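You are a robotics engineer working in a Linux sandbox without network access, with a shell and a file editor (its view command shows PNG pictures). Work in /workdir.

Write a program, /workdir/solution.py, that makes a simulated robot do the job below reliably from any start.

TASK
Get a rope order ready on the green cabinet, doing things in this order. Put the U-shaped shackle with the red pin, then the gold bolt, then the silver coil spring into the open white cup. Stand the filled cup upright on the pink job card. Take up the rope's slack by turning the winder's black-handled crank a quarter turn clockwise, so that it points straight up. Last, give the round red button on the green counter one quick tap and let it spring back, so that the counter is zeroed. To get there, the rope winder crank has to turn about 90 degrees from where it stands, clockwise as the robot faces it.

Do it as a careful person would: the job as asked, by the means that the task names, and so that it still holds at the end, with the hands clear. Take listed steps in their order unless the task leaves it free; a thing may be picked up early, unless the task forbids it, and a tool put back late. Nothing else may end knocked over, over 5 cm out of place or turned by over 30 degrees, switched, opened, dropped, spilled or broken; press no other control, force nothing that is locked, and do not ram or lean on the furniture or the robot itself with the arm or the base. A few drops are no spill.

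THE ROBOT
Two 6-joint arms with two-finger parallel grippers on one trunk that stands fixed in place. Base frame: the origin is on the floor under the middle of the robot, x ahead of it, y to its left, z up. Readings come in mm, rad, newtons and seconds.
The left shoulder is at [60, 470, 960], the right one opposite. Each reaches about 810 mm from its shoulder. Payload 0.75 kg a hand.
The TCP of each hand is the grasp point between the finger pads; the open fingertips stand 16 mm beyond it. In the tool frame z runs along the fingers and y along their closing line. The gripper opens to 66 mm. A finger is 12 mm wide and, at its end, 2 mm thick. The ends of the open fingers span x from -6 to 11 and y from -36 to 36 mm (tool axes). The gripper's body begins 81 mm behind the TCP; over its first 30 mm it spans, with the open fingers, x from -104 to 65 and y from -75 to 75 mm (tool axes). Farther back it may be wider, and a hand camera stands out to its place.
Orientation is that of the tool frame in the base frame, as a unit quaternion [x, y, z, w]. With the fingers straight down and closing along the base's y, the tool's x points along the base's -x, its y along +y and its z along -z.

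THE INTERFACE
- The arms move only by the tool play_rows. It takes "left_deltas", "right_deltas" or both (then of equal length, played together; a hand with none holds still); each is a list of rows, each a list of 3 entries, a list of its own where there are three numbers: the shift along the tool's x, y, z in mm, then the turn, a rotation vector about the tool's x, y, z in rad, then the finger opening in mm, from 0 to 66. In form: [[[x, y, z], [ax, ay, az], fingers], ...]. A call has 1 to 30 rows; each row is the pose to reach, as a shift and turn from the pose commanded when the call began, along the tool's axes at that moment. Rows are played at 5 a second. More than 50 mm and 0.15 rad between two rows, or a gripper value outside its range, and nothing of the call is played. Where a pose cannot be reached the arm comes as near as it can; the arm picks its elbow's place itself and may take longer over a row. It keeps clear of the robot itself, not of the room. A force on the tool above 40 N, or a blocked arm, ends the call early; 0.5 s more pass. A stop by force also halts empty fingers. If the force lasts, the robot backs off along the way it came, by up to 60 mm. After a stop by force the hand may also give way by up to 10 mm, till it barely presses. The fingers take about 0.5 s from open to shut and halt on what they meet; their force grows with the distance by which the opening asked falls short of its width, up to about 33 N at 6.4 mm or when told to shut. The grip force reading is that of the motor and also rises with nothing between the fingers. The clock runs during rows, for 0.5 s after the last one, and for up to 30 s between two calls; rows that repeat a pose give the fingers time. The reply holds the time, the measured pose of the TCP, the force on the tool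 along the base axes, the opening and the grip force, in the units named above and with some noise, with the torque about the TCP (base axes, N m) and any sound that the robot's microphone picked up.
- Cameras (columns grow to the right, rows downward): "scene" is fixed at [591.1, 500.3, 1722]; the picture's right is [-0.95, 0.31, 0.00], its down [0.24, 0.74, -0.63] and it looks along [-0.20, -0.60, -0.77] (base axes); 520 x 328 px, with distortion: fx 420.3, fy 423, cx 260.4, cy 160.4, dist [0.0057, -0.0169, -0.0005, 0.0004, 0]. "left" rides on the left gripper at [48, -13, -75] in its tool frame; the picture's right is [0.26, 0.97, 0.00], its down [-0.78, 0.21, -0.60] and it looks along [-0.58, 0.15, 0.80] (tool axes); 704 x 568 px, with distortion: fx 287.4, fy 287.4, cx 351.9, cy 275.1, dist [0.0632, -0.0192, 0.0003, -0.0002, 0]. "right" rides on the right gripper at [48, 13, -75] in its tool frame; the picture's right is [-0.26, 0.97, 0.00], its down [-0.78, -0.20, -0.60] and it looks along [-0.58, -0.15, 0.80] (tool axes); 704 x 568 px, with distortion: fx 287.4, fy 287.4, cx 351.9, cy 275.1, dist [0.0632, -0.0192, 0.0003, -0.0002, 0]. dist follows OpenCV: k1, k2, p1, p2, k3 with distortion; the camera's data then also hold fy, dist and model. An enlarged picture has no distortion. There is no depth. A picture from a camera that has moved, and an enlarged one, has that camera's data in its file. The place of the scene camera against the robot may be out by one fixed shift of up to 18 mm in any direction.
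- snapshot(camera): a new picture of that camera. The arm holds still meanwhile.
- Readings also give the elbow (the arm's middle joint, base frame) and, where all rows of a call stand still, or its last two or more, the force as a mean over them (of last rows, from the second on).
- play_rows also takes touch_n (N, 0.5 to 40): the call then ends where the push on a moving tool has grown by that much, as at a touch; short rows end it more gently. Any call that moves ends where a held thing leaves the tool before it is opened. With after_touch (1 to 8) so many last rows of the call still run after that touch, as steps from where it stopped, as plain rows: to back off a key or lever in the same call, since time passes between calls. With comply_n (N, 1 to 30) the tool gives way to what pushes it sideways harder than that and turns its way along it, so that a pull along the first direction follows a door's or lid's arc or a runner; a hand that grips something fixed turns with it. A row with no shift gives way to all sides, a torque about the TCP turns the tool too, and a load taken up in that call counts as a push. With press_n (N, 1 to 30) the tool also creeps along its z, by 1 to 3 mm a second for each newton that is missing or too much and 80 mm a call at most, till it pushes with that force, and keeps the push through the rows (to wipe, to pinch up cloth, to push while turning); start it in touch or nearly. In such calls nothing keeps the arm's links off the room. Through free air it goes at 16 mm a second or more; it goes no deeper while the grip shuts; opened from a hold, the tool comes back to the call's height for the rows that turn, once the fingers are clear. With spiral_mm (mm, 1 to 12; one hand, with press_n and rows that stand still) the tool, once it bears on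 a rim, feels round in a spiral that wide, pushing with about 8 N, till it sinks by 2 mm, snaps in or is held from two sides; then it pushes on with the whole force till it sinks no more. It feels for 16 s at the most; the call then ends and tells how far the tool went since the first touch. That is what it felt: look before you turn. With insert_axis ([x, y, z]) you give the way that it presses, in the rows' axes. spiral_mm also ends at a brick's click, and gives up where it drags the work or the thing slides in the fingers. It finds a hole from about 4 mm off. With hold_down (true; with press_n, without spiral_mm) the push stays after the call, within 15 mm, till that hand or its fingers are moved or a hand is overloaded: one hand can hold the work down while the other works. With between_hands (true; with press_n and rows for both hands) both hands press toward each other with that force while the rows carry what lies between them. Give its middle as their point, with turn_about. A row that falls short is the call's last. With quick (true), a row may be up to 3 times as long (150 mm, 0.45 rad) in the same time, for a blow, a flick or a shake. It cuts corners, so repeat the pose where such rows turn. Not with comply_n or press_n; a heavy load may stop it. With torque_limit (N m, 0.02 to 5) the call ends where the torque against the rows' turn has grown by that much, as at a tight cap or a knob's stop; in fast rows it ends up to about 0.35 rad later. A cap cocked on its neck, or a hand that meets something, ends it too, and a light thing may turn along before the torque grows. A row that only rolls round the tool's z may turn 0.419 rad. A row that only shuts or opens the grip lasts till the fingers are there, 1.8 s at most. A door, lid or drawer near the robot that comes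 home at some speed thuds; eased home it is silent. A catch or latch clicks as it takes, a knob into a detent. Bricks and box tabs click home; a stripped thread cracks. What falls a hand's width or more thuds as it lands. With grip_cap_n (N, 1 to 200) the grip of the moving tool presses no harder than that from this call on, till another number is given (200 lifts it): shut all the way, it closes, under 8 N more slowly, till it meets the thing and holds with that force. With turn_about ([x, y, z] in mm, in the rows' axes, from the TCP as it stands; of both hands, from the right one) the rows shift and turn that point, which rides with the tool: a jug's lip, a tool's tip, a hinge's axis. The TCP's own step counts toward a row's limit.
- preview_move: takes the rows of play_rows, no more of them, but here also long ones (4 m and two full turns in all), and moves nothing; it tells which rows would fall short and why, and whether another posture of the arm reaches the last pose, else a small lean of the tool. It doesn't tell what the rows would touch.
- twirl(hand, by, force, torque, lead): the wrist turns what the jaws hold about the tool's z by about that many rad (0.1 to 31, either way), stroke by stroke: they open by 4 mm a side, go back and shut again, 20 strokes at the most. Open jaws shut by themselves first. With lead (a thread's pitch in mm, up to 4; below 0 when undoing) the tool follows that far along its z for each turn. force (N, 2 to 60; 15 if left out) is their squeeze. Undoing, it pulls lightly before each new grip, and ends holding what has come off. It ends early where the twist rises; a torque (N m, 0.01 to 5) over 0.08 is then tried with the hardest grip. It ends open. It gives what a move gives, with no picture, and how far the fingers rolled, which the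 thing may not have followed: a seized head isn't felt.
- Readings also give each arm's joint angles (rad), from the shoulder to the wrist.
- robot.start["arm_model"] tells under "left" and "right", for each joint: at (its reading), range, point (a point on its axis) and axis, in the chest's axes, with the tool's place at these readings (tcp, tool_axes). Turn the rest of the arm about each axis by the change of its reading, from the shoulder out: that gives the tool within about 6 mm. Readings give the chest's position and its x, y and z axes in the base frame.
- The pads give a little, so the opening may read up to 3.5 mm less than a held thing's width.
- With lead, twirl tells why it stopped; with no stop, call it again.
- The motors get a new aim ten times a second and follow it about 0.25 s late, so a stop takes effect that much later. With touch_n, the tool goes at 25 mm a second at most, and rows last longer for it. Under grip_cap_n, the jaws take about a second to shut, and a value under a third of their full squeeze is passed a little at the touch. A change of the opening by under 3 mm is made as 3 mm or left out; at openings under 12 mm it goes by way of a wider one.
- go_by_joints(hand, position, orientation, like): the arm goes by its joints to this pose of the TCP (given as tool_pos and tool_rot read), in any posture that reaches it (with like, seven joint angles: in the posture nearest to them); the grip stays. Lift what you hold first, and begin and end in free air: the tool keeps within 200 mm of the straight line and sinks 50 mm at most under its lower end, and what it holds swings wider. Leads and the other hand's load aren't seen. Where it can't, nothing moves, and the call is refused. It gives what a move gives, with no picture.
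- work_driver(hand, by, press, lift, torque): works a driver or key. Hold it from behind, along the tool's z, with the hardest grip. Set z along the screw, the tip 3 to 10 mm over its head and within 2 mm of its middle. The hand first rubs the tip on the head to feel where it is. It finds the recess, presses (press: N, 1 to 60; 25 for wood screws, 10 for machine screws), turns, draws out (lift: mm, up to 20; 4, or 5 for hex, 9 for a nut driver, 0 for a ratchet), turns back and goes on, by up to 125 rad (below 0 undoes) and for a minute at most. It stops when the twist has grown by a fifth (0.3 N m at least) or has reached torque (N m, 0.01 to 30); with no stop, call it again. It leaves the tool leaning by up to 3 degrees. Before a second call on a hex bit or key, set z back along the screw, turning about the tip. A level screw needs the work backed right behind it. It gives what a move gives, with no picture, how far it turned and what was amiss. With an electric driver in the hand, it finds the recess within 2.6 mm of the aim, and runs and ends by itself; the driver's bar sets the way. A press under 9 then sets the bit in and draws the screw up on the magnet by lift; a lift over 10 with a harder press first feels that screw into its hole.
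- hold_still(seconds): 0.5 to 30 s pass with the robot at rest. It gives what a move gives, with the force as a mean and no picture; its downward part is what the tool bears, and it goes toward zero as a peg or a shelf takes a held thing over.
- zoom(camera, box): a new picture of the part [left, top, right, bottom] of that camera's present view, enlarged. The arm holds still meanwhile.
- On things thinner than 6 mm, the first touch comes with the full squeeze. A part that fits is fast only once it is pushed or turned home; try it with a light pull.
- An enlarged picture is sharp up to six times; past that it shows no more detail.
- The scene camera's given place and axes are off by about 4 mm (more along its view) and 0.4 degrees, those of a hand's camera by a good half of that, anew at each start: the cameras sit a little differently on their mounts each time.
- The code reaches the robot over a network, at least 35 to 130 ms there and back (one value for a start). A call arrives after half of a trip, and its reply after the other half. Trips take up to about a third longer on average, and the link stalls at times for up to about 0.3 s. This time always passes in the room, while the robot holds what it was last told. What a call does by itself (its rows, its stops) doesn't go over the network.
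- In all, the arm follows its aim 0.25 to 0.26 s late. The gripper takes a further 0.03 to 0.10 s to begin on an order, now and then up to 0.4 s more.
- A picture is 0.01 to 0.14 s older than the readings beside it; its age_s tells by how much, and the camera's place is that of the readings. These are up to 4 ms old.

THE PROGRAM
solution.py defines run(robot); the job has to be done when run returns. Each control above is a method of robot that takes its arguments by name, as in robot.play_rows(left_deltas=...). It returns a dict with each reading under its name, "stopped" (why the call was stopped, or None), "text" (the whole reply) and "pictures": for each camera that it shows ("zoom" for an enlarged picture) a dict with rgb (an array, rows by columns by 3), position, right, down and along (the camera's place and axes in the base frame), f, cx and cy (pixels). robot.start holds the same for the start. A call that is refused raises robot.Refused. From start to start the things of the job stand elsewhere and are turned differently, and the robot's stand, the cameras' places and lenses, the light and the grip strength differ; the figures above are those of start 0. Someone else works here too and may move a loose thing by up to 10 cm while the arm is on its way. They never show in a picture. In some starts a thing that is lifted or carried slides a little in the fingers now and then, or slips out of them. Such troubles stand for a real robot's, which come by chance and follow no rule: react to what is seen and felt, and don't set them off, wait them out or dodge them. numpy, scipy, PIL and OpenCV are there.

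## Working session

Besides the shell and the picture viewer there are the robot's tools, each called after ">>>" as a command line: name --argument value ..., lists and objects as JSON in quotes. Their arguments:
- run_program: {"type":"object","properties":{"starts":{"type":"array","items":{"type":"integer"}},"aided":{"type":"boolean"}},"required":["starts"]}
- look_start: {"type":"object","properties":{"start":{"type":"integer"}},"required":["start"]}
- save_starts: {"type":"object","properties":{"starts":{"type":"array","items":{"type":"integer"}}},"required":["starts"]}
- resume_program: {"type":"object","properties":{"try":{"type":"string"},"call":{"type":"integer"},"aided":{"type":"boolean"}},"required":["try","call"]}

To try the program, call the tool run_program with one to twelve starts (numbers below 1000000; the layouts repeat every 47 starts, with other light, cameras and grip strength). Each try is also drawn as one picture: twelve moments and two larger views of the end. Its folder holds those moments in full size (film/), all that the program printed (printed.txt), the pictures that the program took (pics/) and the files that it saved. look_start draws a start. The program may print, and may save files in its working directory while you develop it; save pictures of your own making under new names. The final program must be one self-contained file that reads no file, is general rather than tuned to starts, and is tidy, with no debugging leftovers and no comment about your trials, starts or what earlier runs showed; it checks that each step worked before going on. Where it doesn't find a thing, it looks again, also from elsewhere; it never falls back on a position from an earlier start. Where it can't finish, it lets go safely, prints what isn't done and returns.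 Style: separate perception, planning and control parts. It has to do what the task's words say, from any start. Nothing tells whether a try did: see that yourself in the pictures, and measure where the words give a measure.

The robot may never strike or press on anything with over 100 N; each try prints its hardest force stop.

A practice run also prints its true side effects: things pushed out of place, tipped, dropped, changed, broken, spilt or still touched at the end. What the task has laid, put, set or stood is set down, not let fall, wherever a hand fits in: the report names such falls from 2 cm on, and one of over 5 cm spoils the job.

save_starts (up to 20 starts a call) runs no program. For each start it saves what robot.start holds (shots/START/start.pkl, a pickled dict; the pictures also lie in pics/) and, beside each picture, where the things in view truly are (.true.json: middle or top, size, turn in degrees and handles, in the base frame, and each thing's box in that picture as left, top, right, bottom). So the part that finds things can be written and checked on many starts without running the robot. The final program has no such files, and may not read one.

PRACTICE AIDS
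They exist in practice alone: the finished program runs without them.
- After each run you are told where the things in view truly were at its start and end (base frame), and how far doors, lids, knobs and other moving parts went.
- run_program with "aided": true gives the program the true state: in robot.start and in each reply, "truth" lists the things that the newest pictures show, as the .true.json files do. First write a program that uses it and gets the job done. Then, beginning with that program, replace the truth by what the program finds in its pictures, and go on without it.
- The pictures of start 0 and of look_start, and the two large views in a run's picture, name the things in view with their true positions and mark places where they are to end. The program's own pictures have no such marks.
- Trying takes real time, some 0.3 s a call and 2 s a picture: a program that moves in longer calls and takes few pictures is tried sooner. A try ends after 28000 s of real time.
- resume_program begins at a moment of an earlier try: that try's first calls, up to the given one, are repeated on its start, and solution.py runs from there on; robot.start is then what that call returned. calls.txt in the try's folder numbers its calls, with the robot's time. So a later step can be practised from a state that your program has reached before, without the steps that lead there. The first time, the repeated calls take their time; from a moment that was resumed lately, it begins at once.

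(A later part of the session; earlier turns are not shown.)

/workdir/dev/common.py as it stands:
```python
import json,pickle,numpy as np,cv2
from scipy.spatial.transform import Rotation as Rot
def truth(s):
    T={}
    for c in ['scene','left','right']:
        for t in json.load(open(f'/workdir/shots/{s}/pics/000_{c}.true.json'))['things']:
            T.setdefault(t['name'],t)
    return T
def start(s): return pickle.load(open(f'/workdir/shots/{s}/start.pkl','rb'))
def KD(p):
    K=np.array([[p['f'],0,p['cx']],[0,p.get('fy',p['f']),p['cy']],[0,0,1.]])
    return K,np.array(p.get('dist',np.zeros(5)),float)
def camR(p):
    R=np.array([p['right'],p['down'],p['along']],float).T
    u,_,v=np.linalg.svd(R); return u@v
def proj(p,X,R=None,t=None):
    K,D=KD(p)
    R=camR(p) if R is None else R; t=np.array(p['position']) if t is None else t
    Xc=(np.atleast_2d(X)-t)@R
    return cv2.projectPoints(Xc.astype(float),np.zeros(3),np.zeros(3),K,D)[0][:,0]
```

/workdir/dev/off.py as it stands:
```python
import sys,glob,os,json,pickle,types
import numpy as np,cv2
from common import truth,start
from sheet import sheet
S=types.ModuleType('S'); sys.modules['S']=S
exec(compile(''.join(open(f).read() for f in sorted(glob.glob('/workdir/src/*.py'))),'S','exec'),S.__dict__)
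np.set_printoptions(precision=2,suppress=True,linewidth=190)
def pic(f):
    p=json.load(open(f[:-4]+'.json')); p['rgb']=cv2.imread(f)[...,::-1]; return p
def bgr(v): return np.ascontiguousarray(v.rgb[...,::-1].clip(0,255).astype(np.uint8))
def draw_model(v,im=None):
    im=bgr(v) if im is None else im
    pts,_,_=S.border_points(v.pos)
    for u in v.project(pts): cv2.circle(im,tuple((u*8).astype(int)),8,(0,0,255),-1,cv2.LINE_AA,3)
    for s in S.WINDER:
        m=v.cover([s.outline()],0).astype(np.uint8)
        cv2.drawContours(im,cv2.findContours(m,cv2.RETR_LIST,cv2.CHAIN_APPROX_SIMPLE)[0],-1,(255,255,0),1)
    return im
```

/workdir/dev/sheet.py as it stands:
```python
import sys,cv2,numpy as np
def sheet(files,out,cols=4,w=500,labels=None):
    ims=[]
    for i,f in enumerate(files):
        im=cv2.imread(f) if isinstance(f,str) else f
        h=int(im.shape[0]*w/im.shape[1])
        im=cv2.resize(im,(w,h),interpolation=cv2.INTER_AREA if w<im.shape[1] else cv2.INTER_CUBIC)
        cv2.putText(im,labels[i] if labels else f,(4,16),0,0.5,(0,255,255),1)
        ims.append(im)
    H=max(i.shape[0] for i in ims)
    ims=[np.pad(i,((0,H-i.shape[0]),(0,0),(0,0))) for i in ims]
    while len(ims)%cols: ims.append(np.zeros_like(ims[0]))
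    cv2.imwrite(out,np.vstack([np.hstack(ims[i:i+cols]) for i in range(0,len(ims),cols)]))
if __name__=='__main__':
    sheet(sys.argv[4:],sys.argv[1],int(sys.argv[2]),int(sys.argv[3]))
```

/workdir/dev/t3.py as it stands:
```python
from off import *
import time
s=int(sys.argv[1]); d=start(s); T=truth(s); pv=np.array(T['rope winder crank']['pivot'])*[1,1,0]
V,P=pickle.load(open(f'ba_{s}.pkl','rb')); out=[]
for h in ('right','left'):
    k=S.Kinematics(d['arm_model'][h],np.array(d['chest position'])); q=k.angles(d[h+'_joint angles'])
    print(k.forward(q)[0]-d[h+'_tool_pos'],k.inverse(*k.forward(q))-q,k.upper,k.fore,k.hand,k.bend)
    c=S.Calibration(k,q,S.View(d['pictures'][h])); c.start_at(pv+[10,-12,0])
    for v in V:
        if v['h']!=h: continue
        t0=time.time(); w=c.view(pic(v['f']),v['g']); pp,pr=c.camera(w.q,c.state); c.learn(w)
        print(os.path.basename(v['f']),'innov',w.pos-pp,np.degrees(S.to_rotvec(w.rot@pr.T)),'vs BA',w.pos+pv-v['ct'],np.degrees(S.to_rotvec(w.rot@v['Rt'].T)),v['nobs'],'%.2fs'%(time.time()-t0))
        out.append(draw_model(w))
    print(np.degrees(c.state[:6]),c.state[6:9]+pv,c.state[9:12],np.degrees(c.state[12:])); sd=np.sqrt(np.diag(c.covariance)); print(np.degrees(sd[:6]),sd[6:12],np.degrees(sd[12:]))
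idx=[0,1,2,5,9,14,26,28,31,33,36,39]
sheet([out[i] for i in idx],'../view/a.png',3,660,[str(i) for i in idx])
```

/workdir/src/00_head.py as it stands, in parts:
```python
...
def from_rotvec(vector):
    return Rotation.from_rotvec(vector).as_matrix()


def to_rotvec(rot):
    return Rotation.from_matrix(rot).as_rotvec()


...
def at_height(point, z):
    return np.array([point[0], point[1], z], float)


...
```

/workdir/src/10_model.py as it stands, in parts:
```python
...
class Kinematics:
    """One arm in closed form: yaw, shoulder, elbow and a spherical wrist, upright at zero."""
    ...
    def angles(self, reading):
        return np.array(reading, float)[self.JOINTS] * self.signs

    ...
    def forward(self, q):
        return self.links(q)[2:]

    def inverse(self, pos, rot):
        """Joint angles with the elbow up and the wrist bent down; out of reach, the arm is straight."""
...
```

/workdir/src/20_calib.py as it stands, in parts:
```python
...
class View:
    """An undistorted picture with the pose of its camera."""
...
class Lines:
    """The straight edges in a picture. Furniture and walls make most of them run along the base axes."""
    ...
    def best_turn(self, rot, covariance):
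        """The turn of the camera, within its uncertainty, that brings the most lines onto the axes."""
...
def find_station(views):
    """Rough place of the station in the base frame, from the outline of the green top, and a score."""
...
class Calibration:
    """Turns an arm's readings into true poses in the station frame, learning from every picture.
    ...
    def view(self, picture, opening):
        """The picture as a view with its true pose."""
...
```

View /workdir/view/a.png

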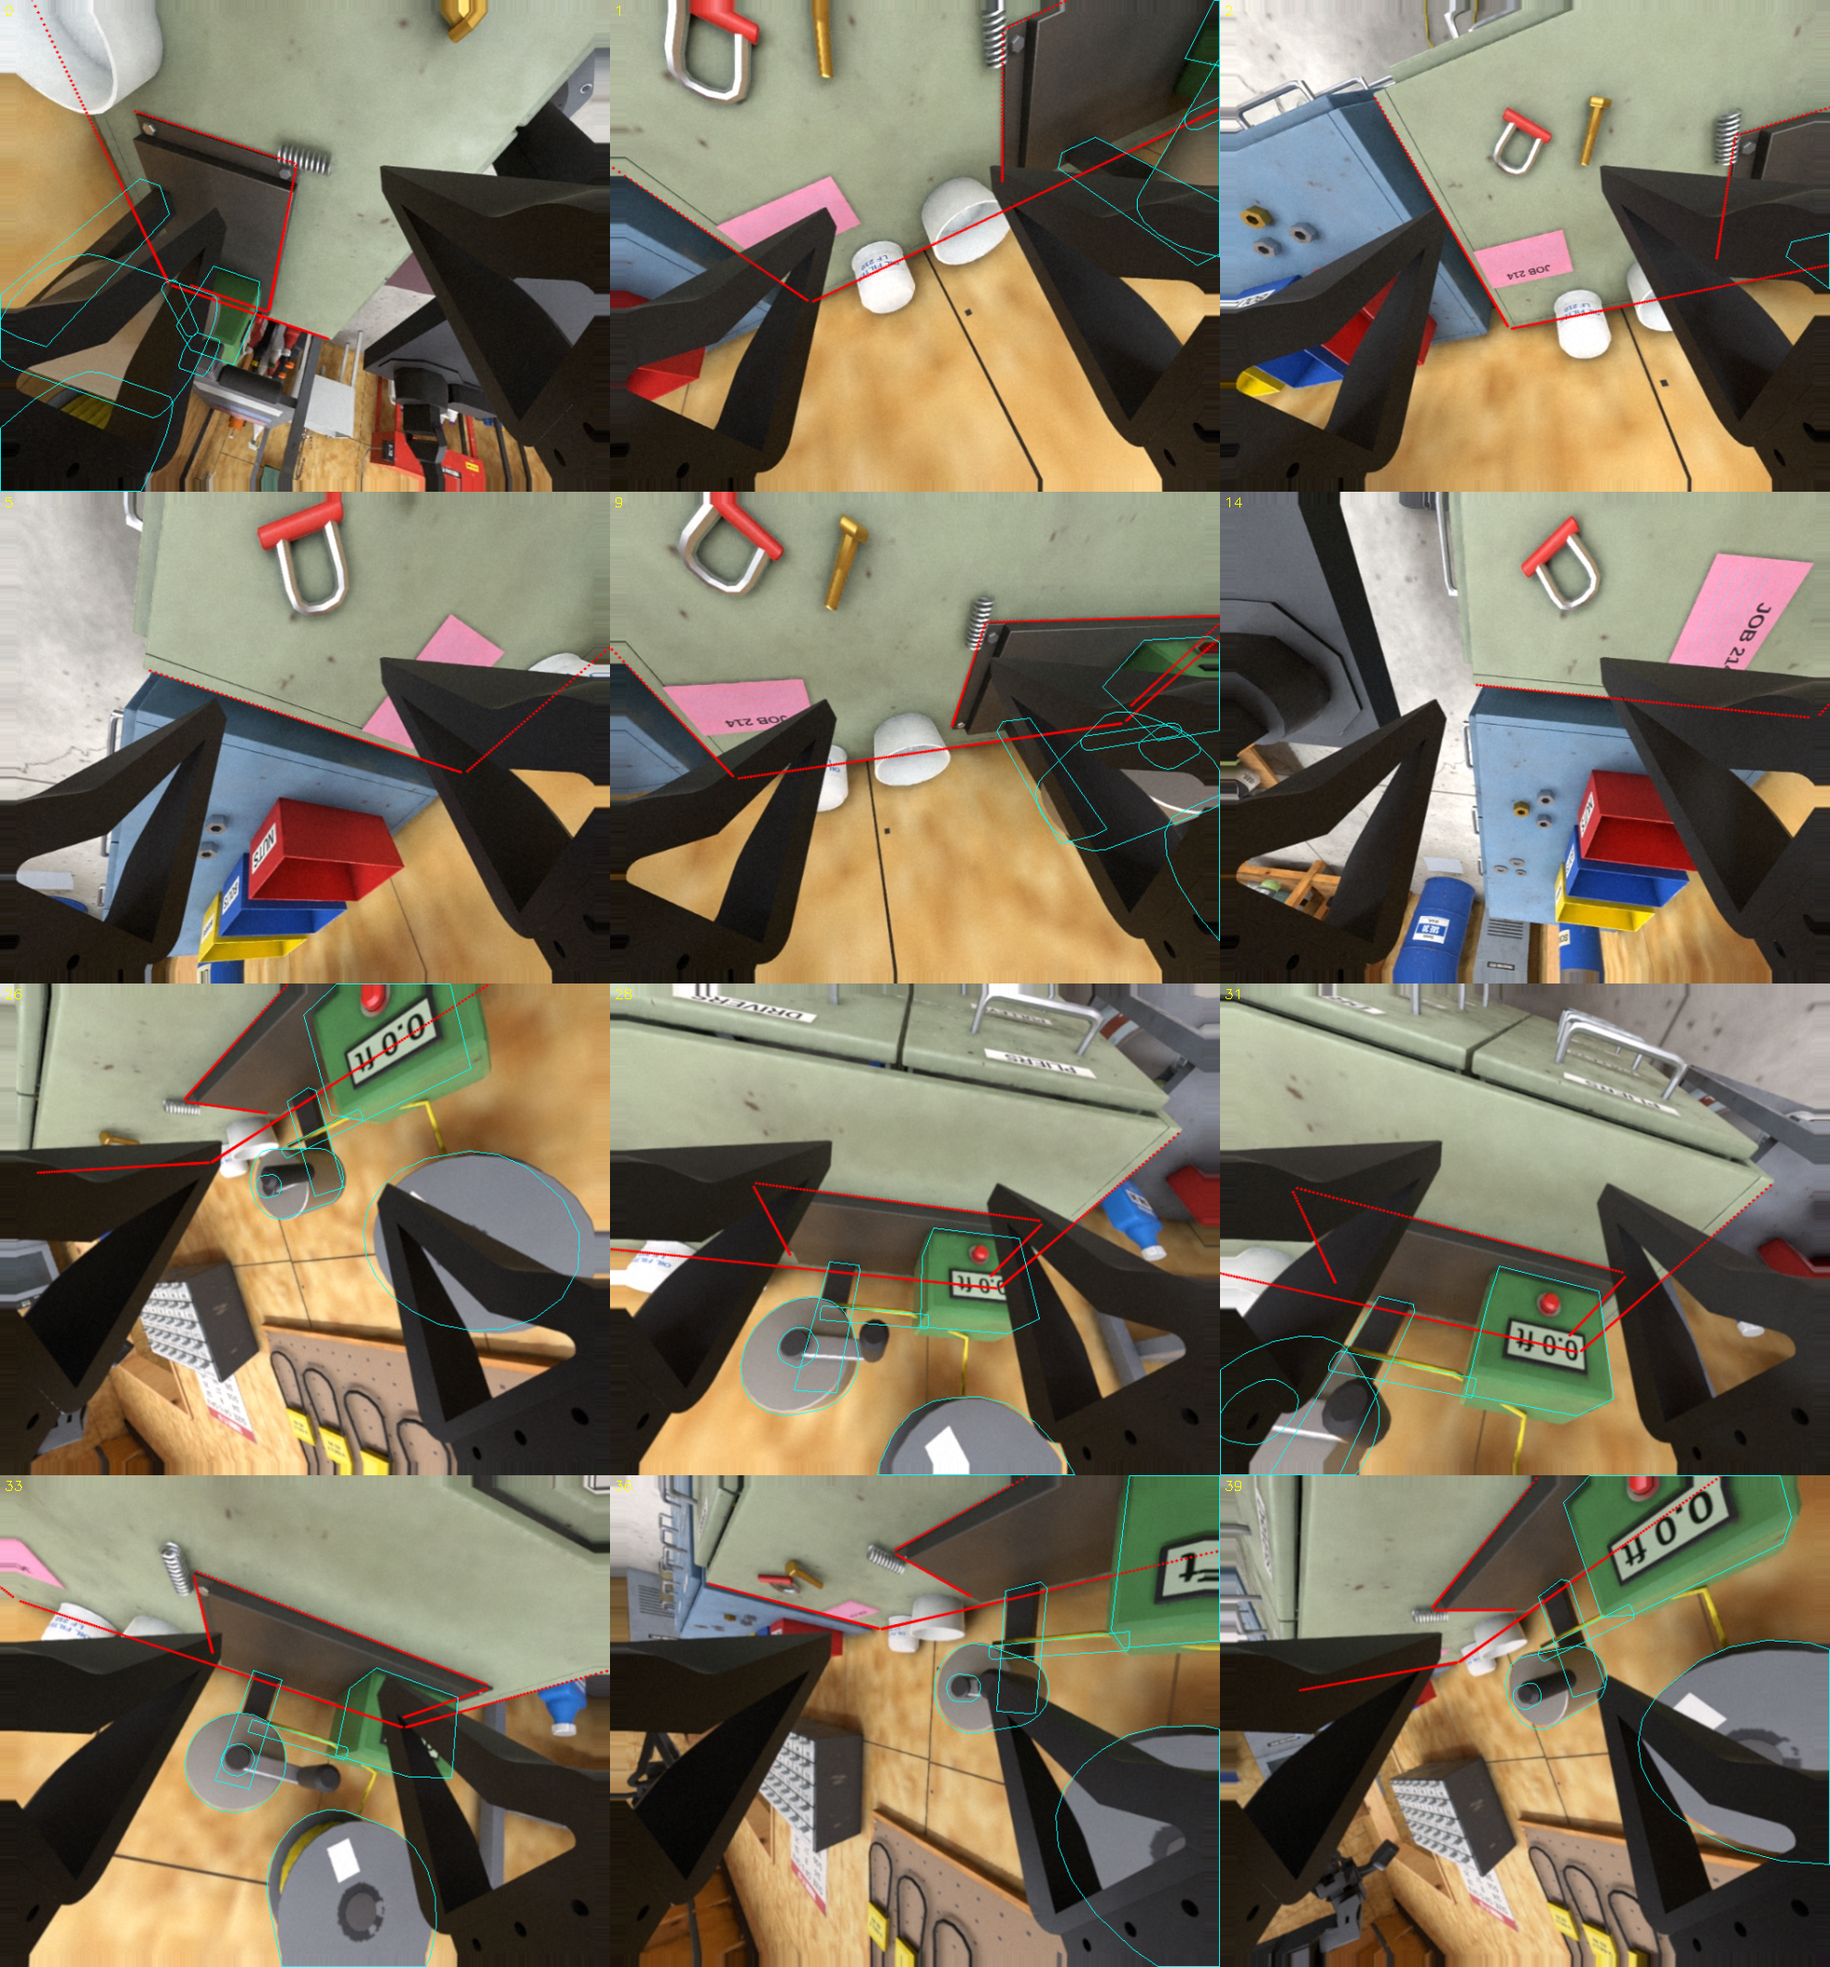

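```bash
cd /workdir/dev; python3 t3.py 3 | awk 'NR<5 || !/png/ || /left/' | cut -c1-150 | head -24;  python3 t3.py 6 | awk 'NR<5 || !/png/' | cut -c1-150
cat > t4.py <<'E'
from off import *
import time
E=[]
for s in range(60):
    d=start(s); T=truth(s); pv=np.array(T['rope winder crank']['pivot'])*[1,1,0]
    vs=[S.View(d['pictures']['scene'])]
    for h in ('right','left'):
        k=S.Kinematics(d['arm_model'][h],np.array(d['chest position'])); q=k.angles(d[h+'_joint angles'])
        c=S.Calibration(k,q,S.View(d['pictures'][h])); v=c.view(d['pictures'][h],66)
        L=S.Lines(v); w,b=L.best_turn(v.rot,np.eye(3)*np.radians(3)**2); v.rot=S.from_rotvec(w)@v.rot
        w,b=L.best_turn(v.rot,np.eye(3)*np.radians(.7)**2); v.rot=S.from_rotvec(w)@v.rot
        vs.append(v)
    r=[S.find_station(x) for x in (vs,vs[:1],vs[1:2],vs[2:])]
    print(s,*[((a-pv)[:2].astype(int).tolist(),int(b)) for a,b in r])
E
python3 t4.py
```

```text
[ 0.01 -0.05  0.1 ] [ 0.  0. -0. -0.  0.  0.] 305.8444866267824 300.0452299237566 199.81744168115048 0.19604232738466337
003_right.png innov [ 2.74 -7.75  3.64] [ 0.01 -0.67  1.35] vs BA [-9.41  1.44  5.23] [-0.04  0.05 -0.  ] 86 0.12s
006_right.png innov [-1.54 -6.34 -3.85] [0.28 0.18 0.12] vs BA [-11.17  -1.48   0.5 ] [ 0.03 -0.43 -0.1 ] 29 0.14s
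008_right.png innov [ 1.9  -0.48  0.23] [-0.09 -0.05 -0.05] vs BA [-5.12 -2.37  3.81] [-0.19  0.13 -0.01] 56 0.11s
[ 0.08 -0.07 -0.1  -0.07 -0.27 -1.13] [-1.22 -1.42 -1.49] [ 1.55  3.79 -0.83] [-0.09 -0.21 -0.09]
[0.11 0.17 0.29 0.05 0.26 0.27] [0.89 0.82 1.79 0.34 0.45 0.94] [0.04 0.05 0.25]
[ 0.02 -0.39  0.1 ] [ 0.  0. -0.  0.  0.  0.] 305.89885583310047 299.9669315107917 199.71572296642026 0.19601307024192455
068_left.png innov [ -0.92 -21.18   1.31] [-4.13 -1.63 -1.4 ] vs BA [-1.48 -9.47 -0.21] [-0.04 -0.03 -0.1 ] 42 0.14s
070_left.png innov [ 1.17 -1.55  0.5 ] [-0.27 -0.08 -0.1 ] vs BA [-0.87 -9.72 -1.86] [-0.03 -0.02 -0.03] 142 0.15s
073_left.png innov [-0.44  1.94  0.89] [-0.13  0.02 -0.07] vs BA [-1.64 -7.27  0.11] [-0.06  0.07  0.  ] 88 0.13s
075_left.png innov [ 0.53 -0.26 -0.9 ] [ 0.06 -0.04  0.2 ] vs BA [-1.46 -8.36 -2.06] [-0.07 -0.04 -0.04] 45 0.15s
077_left.png innov [-0.09  0.12 -0.03] [-0.01 -0.05  0.06] vs BA [-1.24 -9.28 -0.37] [-0.09  0.06  0.01] 14 0.11s
080_left.png innov [-0.03 -0.54 -0.35] [ 0.01  0.09 -0.03] vs BA [-1.81 -9.61 -1.39] [-0.04 -0.02 -0.01] 61 0.13s
082_left.png innov [-0.3   0.01 -0.23] [ 0.06 -0.02  0.05] vs BA [-1.18 -9.65 -1.62] [ 0.04 -0.11 -0.02] 39 0.13s
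085_left.png innov [ 0.21 -0.18  0.56] [-0.13  0.   -0.08] vs BA [-2.16 -8.64 -0.62] [-0.12 -0.09  0.02] 75 0.15s
087_left.png innov [ 0.09 -0.27  0.56] [-0.   -0.09  0.03] vs BA [-1.75 -9.3  -1.12] [-0.02 -0.12  0.08] 151 0.15s
089_left.png innov [-0.73  0.59 -0.3 ] [-0.07 -0.06  0.03] vs BA [-2.4  -9.07 -1.82] [-0.09  0.   -0.03] 107 0.15s
092_left.png innov [0.3  0.43 0.7 ] [-0.01 -0.09  0.02] vs BA [-0.98 -7.2   0.14] [-0.15 -0.16 -0.06] 92 0.13s
094_left.png innov [0.   0.7  0.19] [ 0.05 -0.16 -0.01] vs BA [-0.69 -6.57  0.23] [-0.02 -0.2  -0.1 ] 33 0.13s
096_left.png innov [ 0.25  0.91 -0.05] [ 0.02 -0.17 -0.01] vs BA [-0.87 -6.59  0.21] [-0.1  -0.06  0.02] 63 0.13s
099_left.png innov [-0.36 -0.12  0.22] [ 0.04 -0.01  0.04] vs BA [-2.92 -8.87 -0.01] [-0.05 -0.14  0.03] 98 0.15s
[-0.13 -0.09  0.13 -0.61 -4.75 -0.36] [-12.94   0.82  -2.71] [-1.28  1.06 -0.27] [-0.   -0.18 -0.02]
[0.13 0.29 0.31 0.06 0.11 0.28] [1.31 1.37 1.33 0.53 0.5  0.88] [0.06 0.06 0.25]
[-0.32 -0.17  0.47] [ 0.  0. -0. -0.  0.  0.] 305.8202413183274 300.0815055947301 199.8130376126645 0.19595527886514869
003_right.png innov [ 10.76 -11.75   4.53] [ 1.88 -0.6   3.18] vs BA [-1.09  3.28  3.14] [-0.03 -0.08 -0.06] 51 0.14s
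006_right.png innov [ 1.15  0.35 -0.48] [0.05 0.14 0.07] vs BA [-0.06  4.13  2.45] [-0.03 -0.06  0.06] 31 0.14s
008_right.png innov [0.39 0.   0.17] [-0.04 -0.1  -0.08] vs BA [1.33 3.63 3.15] [-0.02  0.07 -0.06] 48 0.15s
[-0.49 -0.08 -0.36  1.75 -1.72 -3.98] [-6.48 -1.79  0.67] [-1.16 -2.6  -1.24] [-0.03  0.06  0.03]
[0.1  0.16 0.2  0.05 0.15 0.27] [0.82 0.73 1.35 0.31 0.39 0.95] [0.04 0.04 0.25]
[0.19 0.43 0.18] [ 0. -0.  0. -0. -0.  0.] 305.84326051100095 299.95219619132644 199.70943893566954 0.19596919651163291
[-0.47 -0.07  0.52  1.4   2.2  -2.34] [11.9  -1.75 -2.36] [ 0.72 -0.42 -1.56] [-0.09  0.06 -0.01]
[0.13 0.2  0.23 0.07 0.14 0.28] [0.96 1.18 1.18 0.65 0.67 0.81] [0.08 0.08 0.25]
0 ([10, 5], 600) ([15, 15], 388) ([0, 5], 382) ([-240, 430], 158)
1 ([-5, 0], 773) ([-5, 15], 506) ([-5, 0], 424) ([5, -110], 133)
2 ([10, 5], 154) ([10, -45], 324) ([-10, 5], 382) ([-120, 305], 120)
3 ([15, -20], 565) ([10, -25], 453) ([0, 0], 409) ([20, -85], 161)
4 ([5, 5], 804) ([5, 10], 491) ([-10, 5], 402) ([5, -80], 79)
5 ([0, 5], 832) ([-5, 15], 456) ([-5, 0], 452) ([5, -85], 120)
6 ([10, 10], 599) ([10, 10], 388) ([-15, 10], 330) ([-5, -85], 122)
7 ([10, -15], 472) ([20, -20], 420) ([5, 5], 299) ([10, 145], 178)
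8 ([5, 5], 744) ([10, -10], 342) ([-10, 15], 316) ([5, 120], 275)
9 ([5, -5], 767) ([-10, -10], 499) ([5, -5], 373) ([5, -70], 231)
10 ([20, -5], 575) ([20, -10], 348) ([-5, -5], 484) ([10, -70], 148)
11 ([20, 0], 623) ([20, 5], 461) ([0, 0], 269) ([0, -135], 226)
12 ([-15, 20], 977) ([-15, 20], 722) ([-10, 10], 337) ([-70, 200], 27)
13 ([0, -5], 829) ([-10, 0], 468) ([0, -5], 406) ([-5, -90], 216)
14 ([0, 0], 668) ([0, 5], 536) ([-145, -220], 140) ([10, 175], 194)
15 ([10, 0], 755) ([-5, 15], 587) ([0, 0], 360) ([-235, 430], 155)
16 ([5, -10], 938) ([10, -10], 799) ([-5, 5], 329) ([-300, -230], 0)
17 ([25, -30], 199) ([30, -30], 394) ([-15, 15], 343) ([0, -115], 140)
18 ([25, 5], 215) ([30, -30], 269) ([-10, 5], 374) ([5, -95], 121)
19 ([10, 0], 385) ([10, 70], 146) ([0, 0], 426) ([-55, 265], 126)
20 ([10, -5], 874) ([25, -5], 541) ([-5, 10], 374) ([10, 20], 381)
21 ([10, -20], 1040) ([15, -20], 785) ([0, 5], 383) ([5, -110], 169)
22 ([0, 15], 1058) ([0, 15], 727) ([-20, 15], 403) ([-65, 275], 124)
23 ([-5, -15], 468) ([-5, -25], 431) ([-25, 5], 331) ([-120, 275], 114)
24 ([20, 15], 564) ([20, 30], 425) ([-5, 0], 384) ([-125, 360], 106)
25 ([0, 5], 669) ([-5, 5], 541) ([-175, -155], 93) ([5, 5], 205)
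26 ([10, 0], 569) ([200, -415], 139) ([5, 0], 376) ([5, 200], 209)
27 ([-5, -5], 846) ([-5, -20], 559) ([5, 5], 339) ([5, 150], 168)
28 ([0, 5], 755) ([15, 5], 455) ([-15, 15], 302) ([0, 100], 122)
29 ([5, -15], 587) ([-10, -15], 547) ([15, -580], 91) ([5, 5], 262)
30 ([20, -10], 706) ([20, -10], 611) ([-325, -245], 93) ([10, -65], 230)
31 ([15, 10], 825) ([15, 10], 522) ([-10, 10], 372) ([10, -75], 176)
32 ([-5, -10], 648) ([-5, -15], 505) ([-5, 0], 328) ([5, -75], 161)
33 ([10, -10], 741) ([15, -15], 492) ([5, 0], 434) ([10, 155], 169)
34 ([5, -5], 773) ([5, -5], 711) ([-290, -165], 110) ([0, -145], 151)
35 ([0, 0], 667) ([0, -5], 291) ([0, 10], 409) ([10, 150], 137)
36 ([5, -10], 709) ([5, -10], 553) ([-290, -85], 145) ([10, -80], 170)
37 ([5, 0], 883) ([5, 0], 559) ([-10, 0], 298) ([-10, 5], 113)
38 ([0, 5], 526) ([0, -15], 507) ([-5, 10], 412) ([15, -70], 89)
39 ([10, -5], 693) ([15, -10], 364) ([0, 5], 404) ([5, 5], 173)
40 ([20, -5], 108) ([20, 5], 276) ([-250, -185], 127) ([0, -110], 165)
41 ([-5, 10], -21) ([5, -10], 240) ([-15, 10], 536) ([-160, 100], 97)
42 ([10, -15], 351) ([15, -20], 376) ([-15, 5], 350) ([10, -70], 119)
43 ([0, -20], 654) ([0, -25], 542) ([-5, 5], 296) ([10, -80], 169)
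44 ([20, 5], 586) ([20, 0], 327) ([0, 10], 442) ([0, 0], 172)
45 ([15, 15], 1129) ([15, 20], 773) ([0, 10], 485) ([0, 55], 141)
46 ([10, -5], 459) ([10, -5], 366) ([-20, -590], 119) ([5, 125], 151)
47 ([5, -5], 525) ([5, -10], 486) ([-5, 5], 396) ([170, 150], 90)
48 ([0, 0], 1039) ([0, 15], 540) ([0, 0], 417) ([0, -160], 203)
49 ([10, 0], 1057) ([10, 0], 811) ([-10, 5], 384) ([-75, 200], 27)
50 ([20, -15], 339) ([-10, -20], 442) ([-10, 5], 413) ([20, -80], 188)
51 ([30, 5], 266) ([10, 5], 546) ([-245, -140], 116) ([-200, 135], 139)
52 ([0, -35], 555) ([0, -35], 419) ([0, -5], 379) ([5, -75], 122)
53 ([10, -5], 394) ([15, -5], 484) ([-225, -155], 131) ([-5, 140], 250)
54 ([15, 5], 596) ([20, -10], 357) ([10, 5], 332) ([5, 140], 225)
55 ([20, -5], 426) ([25, -15], 391) ([-5, 10], 372) ([10, 155], 275)
56 ([20, -20], 707) ([20, -30], 529) ([10, 0], 355) ([5, -65], 205)
57 ([10, -5], 601) ([0, 0], 297) ([15, -5], 414) ([-235, 430], 154)
58 ([5, -55], 674) ([-10, 20], 515) ([10, -5], 286) ([0, -70], 178)
59 ([20, -5], 731) ([25, -10], 590) ([-20, 15], 300) ([-100, 285], 98)
```

```bash
cd /workdir; cat > dev/x_dyn.py <<'E'
import pickle
def run(robot):
    st=robot.start; h='right'; k=Kinematics(st['arm_model'][h],np.array(st['chest position'])); LOG=[]
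    np.set_printoptions(precision=2,suppress=True,linewidth=170)
    T={t['name']:t for t in st['truth']}; pv=np.array(T['rope winder crank']['pivot'])
    S={}
    def rd(r,tag):
        q=k.angles(r[h+'_joint angles']); LOG.append((tag,r['time'],S['q'].copy(),q,r[h+'_wrist_force'],r[h+'_wrist_torque']))
        print(tag,'%.2f'%r['time'],np.degrees(q-S['q']),np.array(r[h+'_tool_pos'])-k.forward(S['q'])[0],r[h+'_wrist_force'],r['stopped']); return q
    def go(q1,n=1,hold=0,**kw):
        p0,R0=k.forward(S['q']); rows=[]
        for t in list(np.arange(1,n+1)/n)+[1]*hold:
            p,R=k.forward(S['q']+t*(q1-S['q'])); rows.append([list(R0.T@(p-p0)),list(to_rotvec(R0.T@R)),66])
        S['q']=q1.copy(); return robot.play_rows(right_deltas=rows,**kw)
    print(robot.preview_move(right_deltas=[[[0,0,10],[0,0,0],66]])['text'])
    print(robot.preview_move(right_deltas=[[[-900,0,10],[0,0,0],66]])['text'])
    D=np.diag([-1.,1,-1]); p=np.array([pv[0]-110,pv[1]-140,1000.])
    S['q']=k.inverse(p,D); r=robot.go_by_joints(hand=h,position=list(p),orientation=[0,1,0,0]); print(r['text']); rd(r,'gbj')
    for t in (0.5,1,2,4): rd(robot.hold_still(seconds=t),'hold')
    q0=S['q'].copy()
    for a in (4,3,2,1,0,-1,-2,-1,0,1,2):
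        rd(go(q0+np.radians(a),n=3 if a==4 else 1),'all %d'%a)
        if a in(4,-2):
            for t in (0.5,1,3): rd(robot.hold_still(seconds=t),'hold')
    S['q0']=q0; rd(go(q0,2),'back')
    p=at_height(p,915); rd(go(k.inverse(p,D),4),'down')
    r=go(k.inverse(at_height(p,870),D),6,touch_n=6); rd(r,'touch'); print(r['text'])
    rd(robot.hold_still(seconds=1),'hold')
    r=robot.play_rows(right_deltas=[[[0,0,-30],[0,0,0],66]]); rd(r,'up30'); print(r['right_tool_pos'])
    r=robot.play_rows(right_deltas=[[[0,0,-30],[0,0,0],66]]); rd(r,'up30'); print(r['right_tool_pos'])
    pickle.dump(LOG,open('log.pkl','wb'))
E
cat src/00_head.py src/10_model.py dev/x_dyn.py > solution.py; python3 dev/sheet.py view/a.png 4 500 $(for s in 16 40 30 37 6 46 1 2 12 22 45 49; do echo shots/$s/pics/000_scene.png; done)
```

```text
(no output)
```

>>> run_program --starts '[0]' --aided true

```text
start 0: the program ran to its end; ended at 41 s after 30 calls; force stops 0; side effects: none; picture: runs/007_start0/film.png
truly, at the start (base frame, mm): shackle middle [440.0, -313.0, 885.0], turned -47.0 degrees; stain cup middle [682.0, -168.0, 910.0], turned 93.0 degrees; hex bolt middle [448.0, -235.0, 891.0], turned -24.0 degrees; coil spring middle [498.0, -103.0, 889.0], turned 3.0 degrees; index card middle [595.0, -354.0, 881.0], turned -91.0 degrees; rope winder crank middle [584.0, 12.0, 1050.0], turned to 90.0 degrees (shut 0.0, open 360.0); counter reset button middle [511.0, 195.0, 935.0], slid to -0.0 (shut 0.0, open 6.0); rope reel middle [630.0, 200.0, 1180.0], turned to 55.8 degrees (shut 0.0, open 360.0); stock spares drawer middle [462.0, -293.0, 778.0], slid to 0.0 (shut 0.0, open 288.0); stock pliers drawer middle [462.0, 193.0, 778.0], slid to 0.0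 (shut 0.0, open 288.0); screwdriver middle [461.0, 44.0, 746.0], turned 0.0 degrees; carburetor middle [417.0, -348.0, 763.0], turned -84.0 degrees; stock drivers drawer middle [462.0, -50.0, 778.0], slid to 0.0 (shut 0.0, open 288.0); screwdriver middle [497.0, -101.0, 746.0], turned 21.0 degrees
truly, at the end (base frame, mm): shackle middle [440.0, -313.0, 885.0], turned -47.0 degrees; stain cup middle [682.0, -168.0, 910.0], turned 93.0 degrees; hex bolt middle [448.0, -235.0, 891.0], turned -24.0 degrees; coil spring middle [498.0, -103.0, 889.0], turned 3.0 degrees; index card middle [595.0, -354.0, 881.0], turned -91.0 degrees; rope winder crank middle [584.0, 12.0, 1050.0], turned to 90.0 degrees (shut 0.0, open 360.0); counter reset button middle [511.0, 195.0, 935.0], slid to -0.0 (shut 0.0, open 6.0); stock drivers drawer middle [462.0, -50.0, 778.0], slid to 0.0 (shut 0.0, open 288.0); screwdriver middle [497.0, -101.0, 746.0], turned 21.0 degrees; stock spares drawer middle [462.0, -293.0, 778.0], slid to 0.0 (shut 0.0, open 288.0); screwdriver middle [461.0, 44.0, 746.0], turned 0.0 degrees; carburetor middle [417.0, -348.0, 763.0], turned -84.0 degrees; stock sprockets drawer middle [462.0, -50.0, 641.0], slid to 0.0 (shut 0.0, open 288.0); stock brushes drawer middle [462.0, -293.0, 641.0], slid to 0.0 (shut 0.0, open 288.0); new oil filter middle [713.0, -300.0, 918.0], turned -90.0 degrees; stock pliers drawer middle [462.0, 193.0, 778.0], slid to 0.0 (shut 0.0, open 288.0)
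truly, parts that move: rope winder crank turns from 0 (shut) to 360 (open) degrees: 90 at the start, 90 to 90 on the way, 90 at the end; counter reset button slides from 0 (shut) to 6 (open) mm: -0 at the start, -0 to -0 on the way, -0 at the end; rope reel turns from 0 (shut) to 360 (open) degrees: 55.8 at the start, 55.8 to 55.8 on the way, 55.8 at the end; stock spares drawer slides from 0 (shut) to 288 (open) mm: 0 at the start, 0 to 0 on the way, 0 at the end; stock pliers drawer slides from 0 (shut) to 288 (open) mm: 0 at the start, 0 to 0 on the way, 0 at the end; stock drivers drawer slides from 0 (shut) to 288 (open) mm: 0 at the start, 0 to 0 on the way, 0 at the end; stock sprockets drawer slides from 0 (shut) to 288 (open) mm: 0 at the start, 0 to 0 on the way, 0 at the end; stock brushes drawer slides from 0 (shut) to 288 (open) mm: 0 at the start, 0 to 0 on the way, 0 at the end
 -7.3] None
all -1 23.20 [0.21 2.6  0.88 0.31 0.46 0.21] [ -3.7   -0.25 -26.52] [-0.8, -0.2, -7.5] None
all -2 24.00 [0.07 2.51 1.13 0.22 0.26 0.07] [ -2.21  -0.27 -27.96] [-0.8, -0.2, -7.0] None
hold 25.10 [0.07 2.51 0.96 0.22 0.26 0.07] [ -1.51  -0.37 -26.66] [0.6, 0.3, -7.1] None
hold 26.70 [0.07 2.4  0.85 0.22 0.26 0.07] [ -1.51  -0.17 -25.56] [0.8, 1.2, -5.1] None
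hold 30.30 [0.07 2.28 0.73 0.11 0.14 0.07] [ -0.91   0.03 -23.96] [2.7, 4.1, -3.6] None
all -1 31.20 [-0.08  1.28 -0.15 -0.32 -0.17 -0.08] [  2.8   -0.15 -10.12] [6.1, 5.0, 2.3] None
all 0 32.00 [-0.04  0.28  0.05 -0.11 -0.14 -0.16] [ 1.3 -0.8 -2.9] [5.0, 4.0, 6.1] None
all 1 32.80 [-0.18 -0.03  0.37 -0.08 -0.45 -0.24] [ 1.75 -1.11 -1.62] [3.9, 2.5, 6.1] None
all 2 33.60 [-0.04 -0.28  0.63 -0.28 -0.65 -0.15] [ 1.18 -1.58 -0.28] [2.5, 2.9, 4.8] None
back 34.60 [0.24 1.72 0.74 0.   0.44 0.13] [ -3.4  -1.1 -17.7] [-6.3, -5.6, -7.9] None
down 36.00 [ 0.01  0.2  -0.18  0.    0.23 -0.04] [-0.3  0.2 -0.6] [3.6, 4.1, 6.7] None
touch 37.80 [ 0.01 -1.63 -2.51 -0.11  4.33 -0.04] [ 0.5  0.3 26.6] [0.9, 1.3, -1.2] stopped in row 4 (right hand): the force on the tool changed by as much as was asked; the commanded pose now lies on the row's line, as far along as the tool got
time: 37.8
left_tool_pos: [277.8, 85.2, 1154.8]
left_tool_rot: [0.001, 1.0, 0.004, -0.003]
left_wrist_force: [2.1, -3.6, 4.0]
left_wrist_torque: [0.16, 0.07, 0.03]
left_grip_width: 66.1
left_grip_force: 0.0
left_joint angles: [1.054, 0.454, 0.0, 0.59, 0.003, 2.11, 1.054]
left_elbow: [150.9, 308.7, 1204.0]
right_tool_pos: [410.5, -129.7, 896.6]
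right_tool_rot: [0.0, 1.0, -0.002, 0.0]
right_wrist_force: [0.9, 1.3, -1.2]
right_wrist_torque: [0.07, -0.32, 0.02]
right_grip_width: 65.8
right_grip_force: 0.1
right_joint angles: [0.771, 0.532, 0.0, 1.351, -0.002, 1.262, 0.77]
right_elbow: [206.1, -328.1, 1187.9]
right joints allow a turn about the tool's z of: [2.269, -3.84]
chest position: [-0.1, 0.0, 959.9]
chest axes: [[1.0, 0.0, 0.0], [0.0, 1.0, 0.0], [0.0, 0.0, 1.0]]
stopped in row 4 (right hand): the force on the tool changed by as much as was asked; the commanded pose now lies on the row's line, as far along as the tool got
hold 39.50 [-0.04 -1.63 -2.62  0.11  5.54 -0.16] [-2.7 -2.4 27. ] [-11.8, -11.6, -3.6] None
up30 40.30 [-0.04 -1.69 -5.72  0.11  9.95 -0.16] [-2.4 -2.3 43. ] [-4.6, -3.6, -7.2] None
[407.6, -132.3, 913.0]
up30 41.10 [-0.04 -2.32 -9.5   0.11 15.05 -0.16] [-1.7 -2.1 68.3] [-2.0, -1.6, -9.3] None
[408.3, -132.1, 938.3]
```

View /workdir/view/a.png

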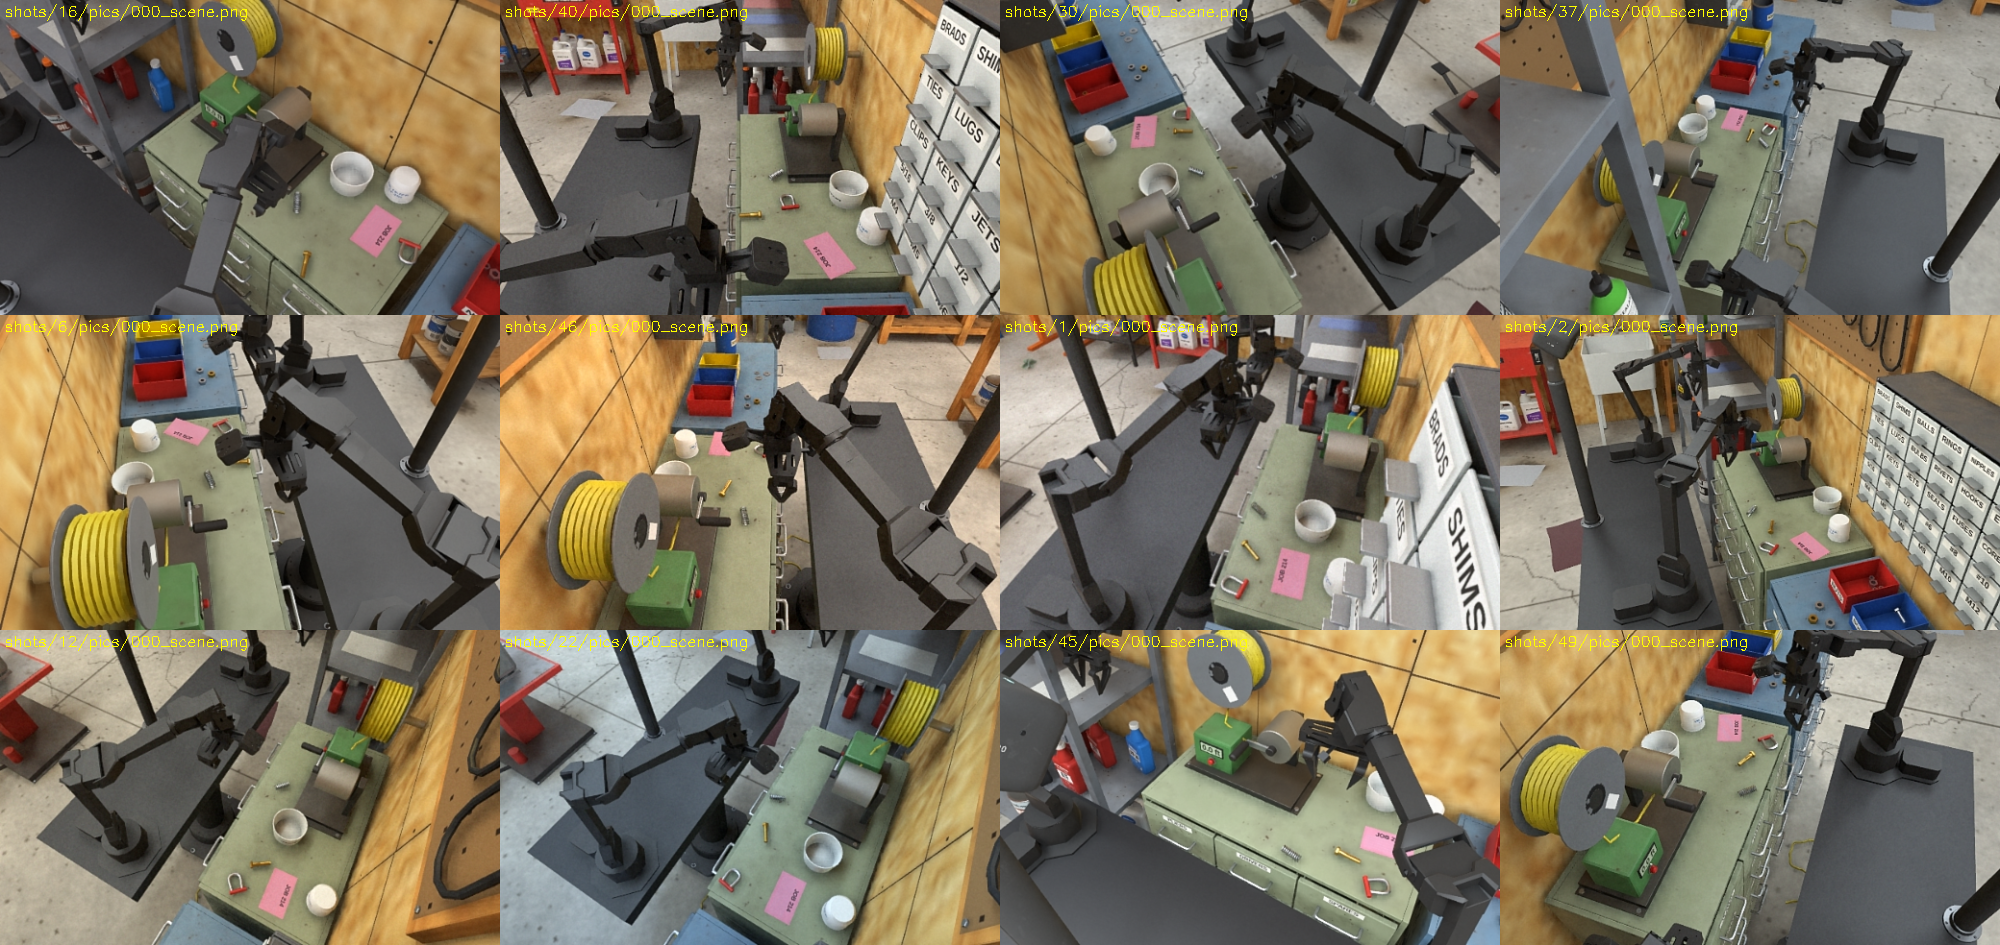

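```bash
cd /workdir; head -60 runs/007_start0/printed.txt | cut -c1-400
```

```text
every row is in reach
right hand would fall short: row 1 (row 1: joint 5 at its end (1 is at the shoulder); short by 766.0 mm and 0.0 rad; no clear posture reaches the last pose from here)
time: 1.5
left_tool_pos: [277.3, 85.3, 1154.9]
left_tool_rot: [0.001, 1.0, 0.005, -0.003]
left_wrist_force: [5.1, -9.7, 9.0]
left_wrist_torque: [0.35, 0.09, 0.05]
left_grip_width: 66.1
left_grip_force: 0.1
left_joint angles: [1.056, 0.456, 0.0, 0.586, 0.002, 2.112, 1.054]
left_elbow: [151.0, 308.8, 1203.0]
right_tool_pos: [406.0, -132.5, 994.4]
right_tool_rot: [0.001, 1.0, -0.008, -0.01]
right_wrist_force: [-16.9, -15.1, -6.0]
right_wrist_torque: [-0.31, 0.09, -0.03]
right_grip_width: 66.1
right_grip_force: 0.1
right_joint angles: [0.773, 0.468, 0.0, 1.126, 0.002, 1.574, 0.773]
right_elbow: [195.0, -338.0, 1201.0]
chest position: [-0.1, 0.0, 959.9]
chest axes: [[1.0, 0.0, 0.0], [0.0, 1.0, 0.0], [0.0, 0.0, 1.0]]
gbj 1.50 [0.13 0.11 0.97 0.11 0.44 0.13] [-4.  -2.5 -5.6] [-16.9, -15.1, -6.0] None
hold 2.60 [0.01 0.28 0.74 0.11 0.26 0.01] [-3.  -2.  -6.4] [-14.3, -13.1, -5.5] None
hold 4.20 [0.01 0.28 0.74 0.11 0.26 0.01] [-2.6 -1.8 -6.2] [-13.5, -12.0, -3.5] None
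hold 6.80 [0.01 0.4  0.57 0.11 0.26 0.01] [-2.1 -1.6 -5.8] [-11.1, -9.8, -3.6] None
hold 11.40 [-0.04  0.4   0.45  0.17  0.26  0.01] [-1.7 -1.1 -5.9] [-7.8, -7.6, -0.9] None
all 4 12.60 [-0.15 -0.11  0.18 -0.1  -0.36 -0.03] [ 2.25 -0.46  0.4 ] [2.3, 2.5, 5.2] None
hold 13.70 [-0.15 -0.11  0.23  0.01 -0.36 -0.03] [ 1.55 -1.06 -0.4 ] [2.3, 1.6, 4.5] None
hold 15.30 [-0.15 -0.11  0.35  0.01 -0.36 -0.03] [ 1.25 -1.26 -0.9 ] [1.9, 0.3, 3.2] None
hold 18.90 [-0.03  0.01  0.46  0.01 -0.24  0.02] [ 0.25 -1.36 -1.7 ] [-2.0, -3.4, 1.4] None
all 3 19.90 [0.22 1.01 1.06 0.21 0.24 0.45] [ -5.23  -2.32 -12.61] [-10.2, -11.0, -5.2] None
all 2 20.70 [0.25 2.01 0.86 0.18 0.44 0.36] [ -4.92  -2.28 -20.38] [-3.2, -3.0, -6.4] None
all 1 21.50 [0.22 2.32 1.17 0.2  0.35 0.22] [ -5.05  -2.11 -24.42] [-1.4, -1.1, -7.6] None
all 0 22.40 [0.13 2.17 1.25 0.29 0.26 0.13] [ -4.5  -1.1 -24.9] [-0.5, -0.6, -7.3] None
all -1 23.20 [0.21 2.6  0.88 0.31 0.46 0.21] [ -3.7   -0.25 -26.52] [-0.8, -0.2, -7.5] None
all -2 24.00 [0.07 2.51 1.13 0.22 0.26 0.07] [ -2.21  -0.27 -27.96] [-0.8, -0.2, -7.0] None
hold 25.10 [0.07 2.51 0.96 0.22 0.26 0.07] [ -1.51  -0.37 -26.66] [0.6, 0.3, -7.1] None
hold 26.70 [0.07 2.4  0.85 0.22 0.26 0.07] [ -1.51  -0.17 -25.56] [0.8, 1.2, -5.1] None
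hold 30.30 [0.07 2.28 0.73 0.11 0.14 0.07] [ -0.91   0.03 -23.96] [2.7, 4.1, -3.6] None
all -1 31.20 [-0.08  1.28 -0.15 -0.32 -0.17 -0.08] [  2.8   -0.15 -10.12] [6.1, 5.0, 2.3] None
all 0 32.00 [-0.04  0.28  0.05 -0.11 -0.14 -0.16] [ 1.3 -0.8 -2.9] [5.0, 4.0, 6.1] None
all 1 32.80 [-0.18 -0.03  0.37 -0.08 -0.45 -0.24] [ 1.75 -1.11 -1.62] [3.9, 2.5, 6.1] None
all 2 33.60 [-0.04 -0.28  0.63 -0.28 -0.65 -0.15] [ 1.18 -1.58 -0.28] [2.5, 2.9, 4.8] None
back 34.60 [0.24 1.72 0.74 0.   0.44 0.13] [ -3.4  -1.1 -17.7] [-6.3, -5.6, -7.9] None
down 36.00 [ 0.01  0.2  -0.18  0.    0.23 -0.04] [-0.3  0.2 -0.6] [3.6, 4.1, 6.7] None
touch 37.80 [ 0.01 -1.63 -2.51 -0.11  4.33 -0.04] [ 0.5  0.3 26.6] [0.9, 1.3, -1.2] stopped in row 4 (right hand): the force on the tool changed by as much as was asked; the commanded pose now lies on the row's line, as far along as the tool got
time: 37.8
left_tool_pos: [277.8, 85.2, 1154.8]
left_tool_rot: [0.001, 1.0, 0.004, -0.003]
left_wrist_force: [2.1, -3.6, 4.0]
left_wrist_torque: [0.16, 0.07, 0.03]
left_grip_width: 66.1
left_grip_force: 0.0
left_joint angles: [1.054, 0.454, 0.0, 0.59, 0.003, 2.11, 1.054]
left_elbow: [150.9, 308.7, 1204.0]
right_tool_pos: [410.5, -129.7, 896.6]
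right_tool_rot: [0.0, 1.0, -0.002, 0.0]
right_wrist_force: [0.9, 1.3, -1.2]
right_wrist_torque: [0.07, -0.32, 0.02]
right_grip_width: 65.8
```

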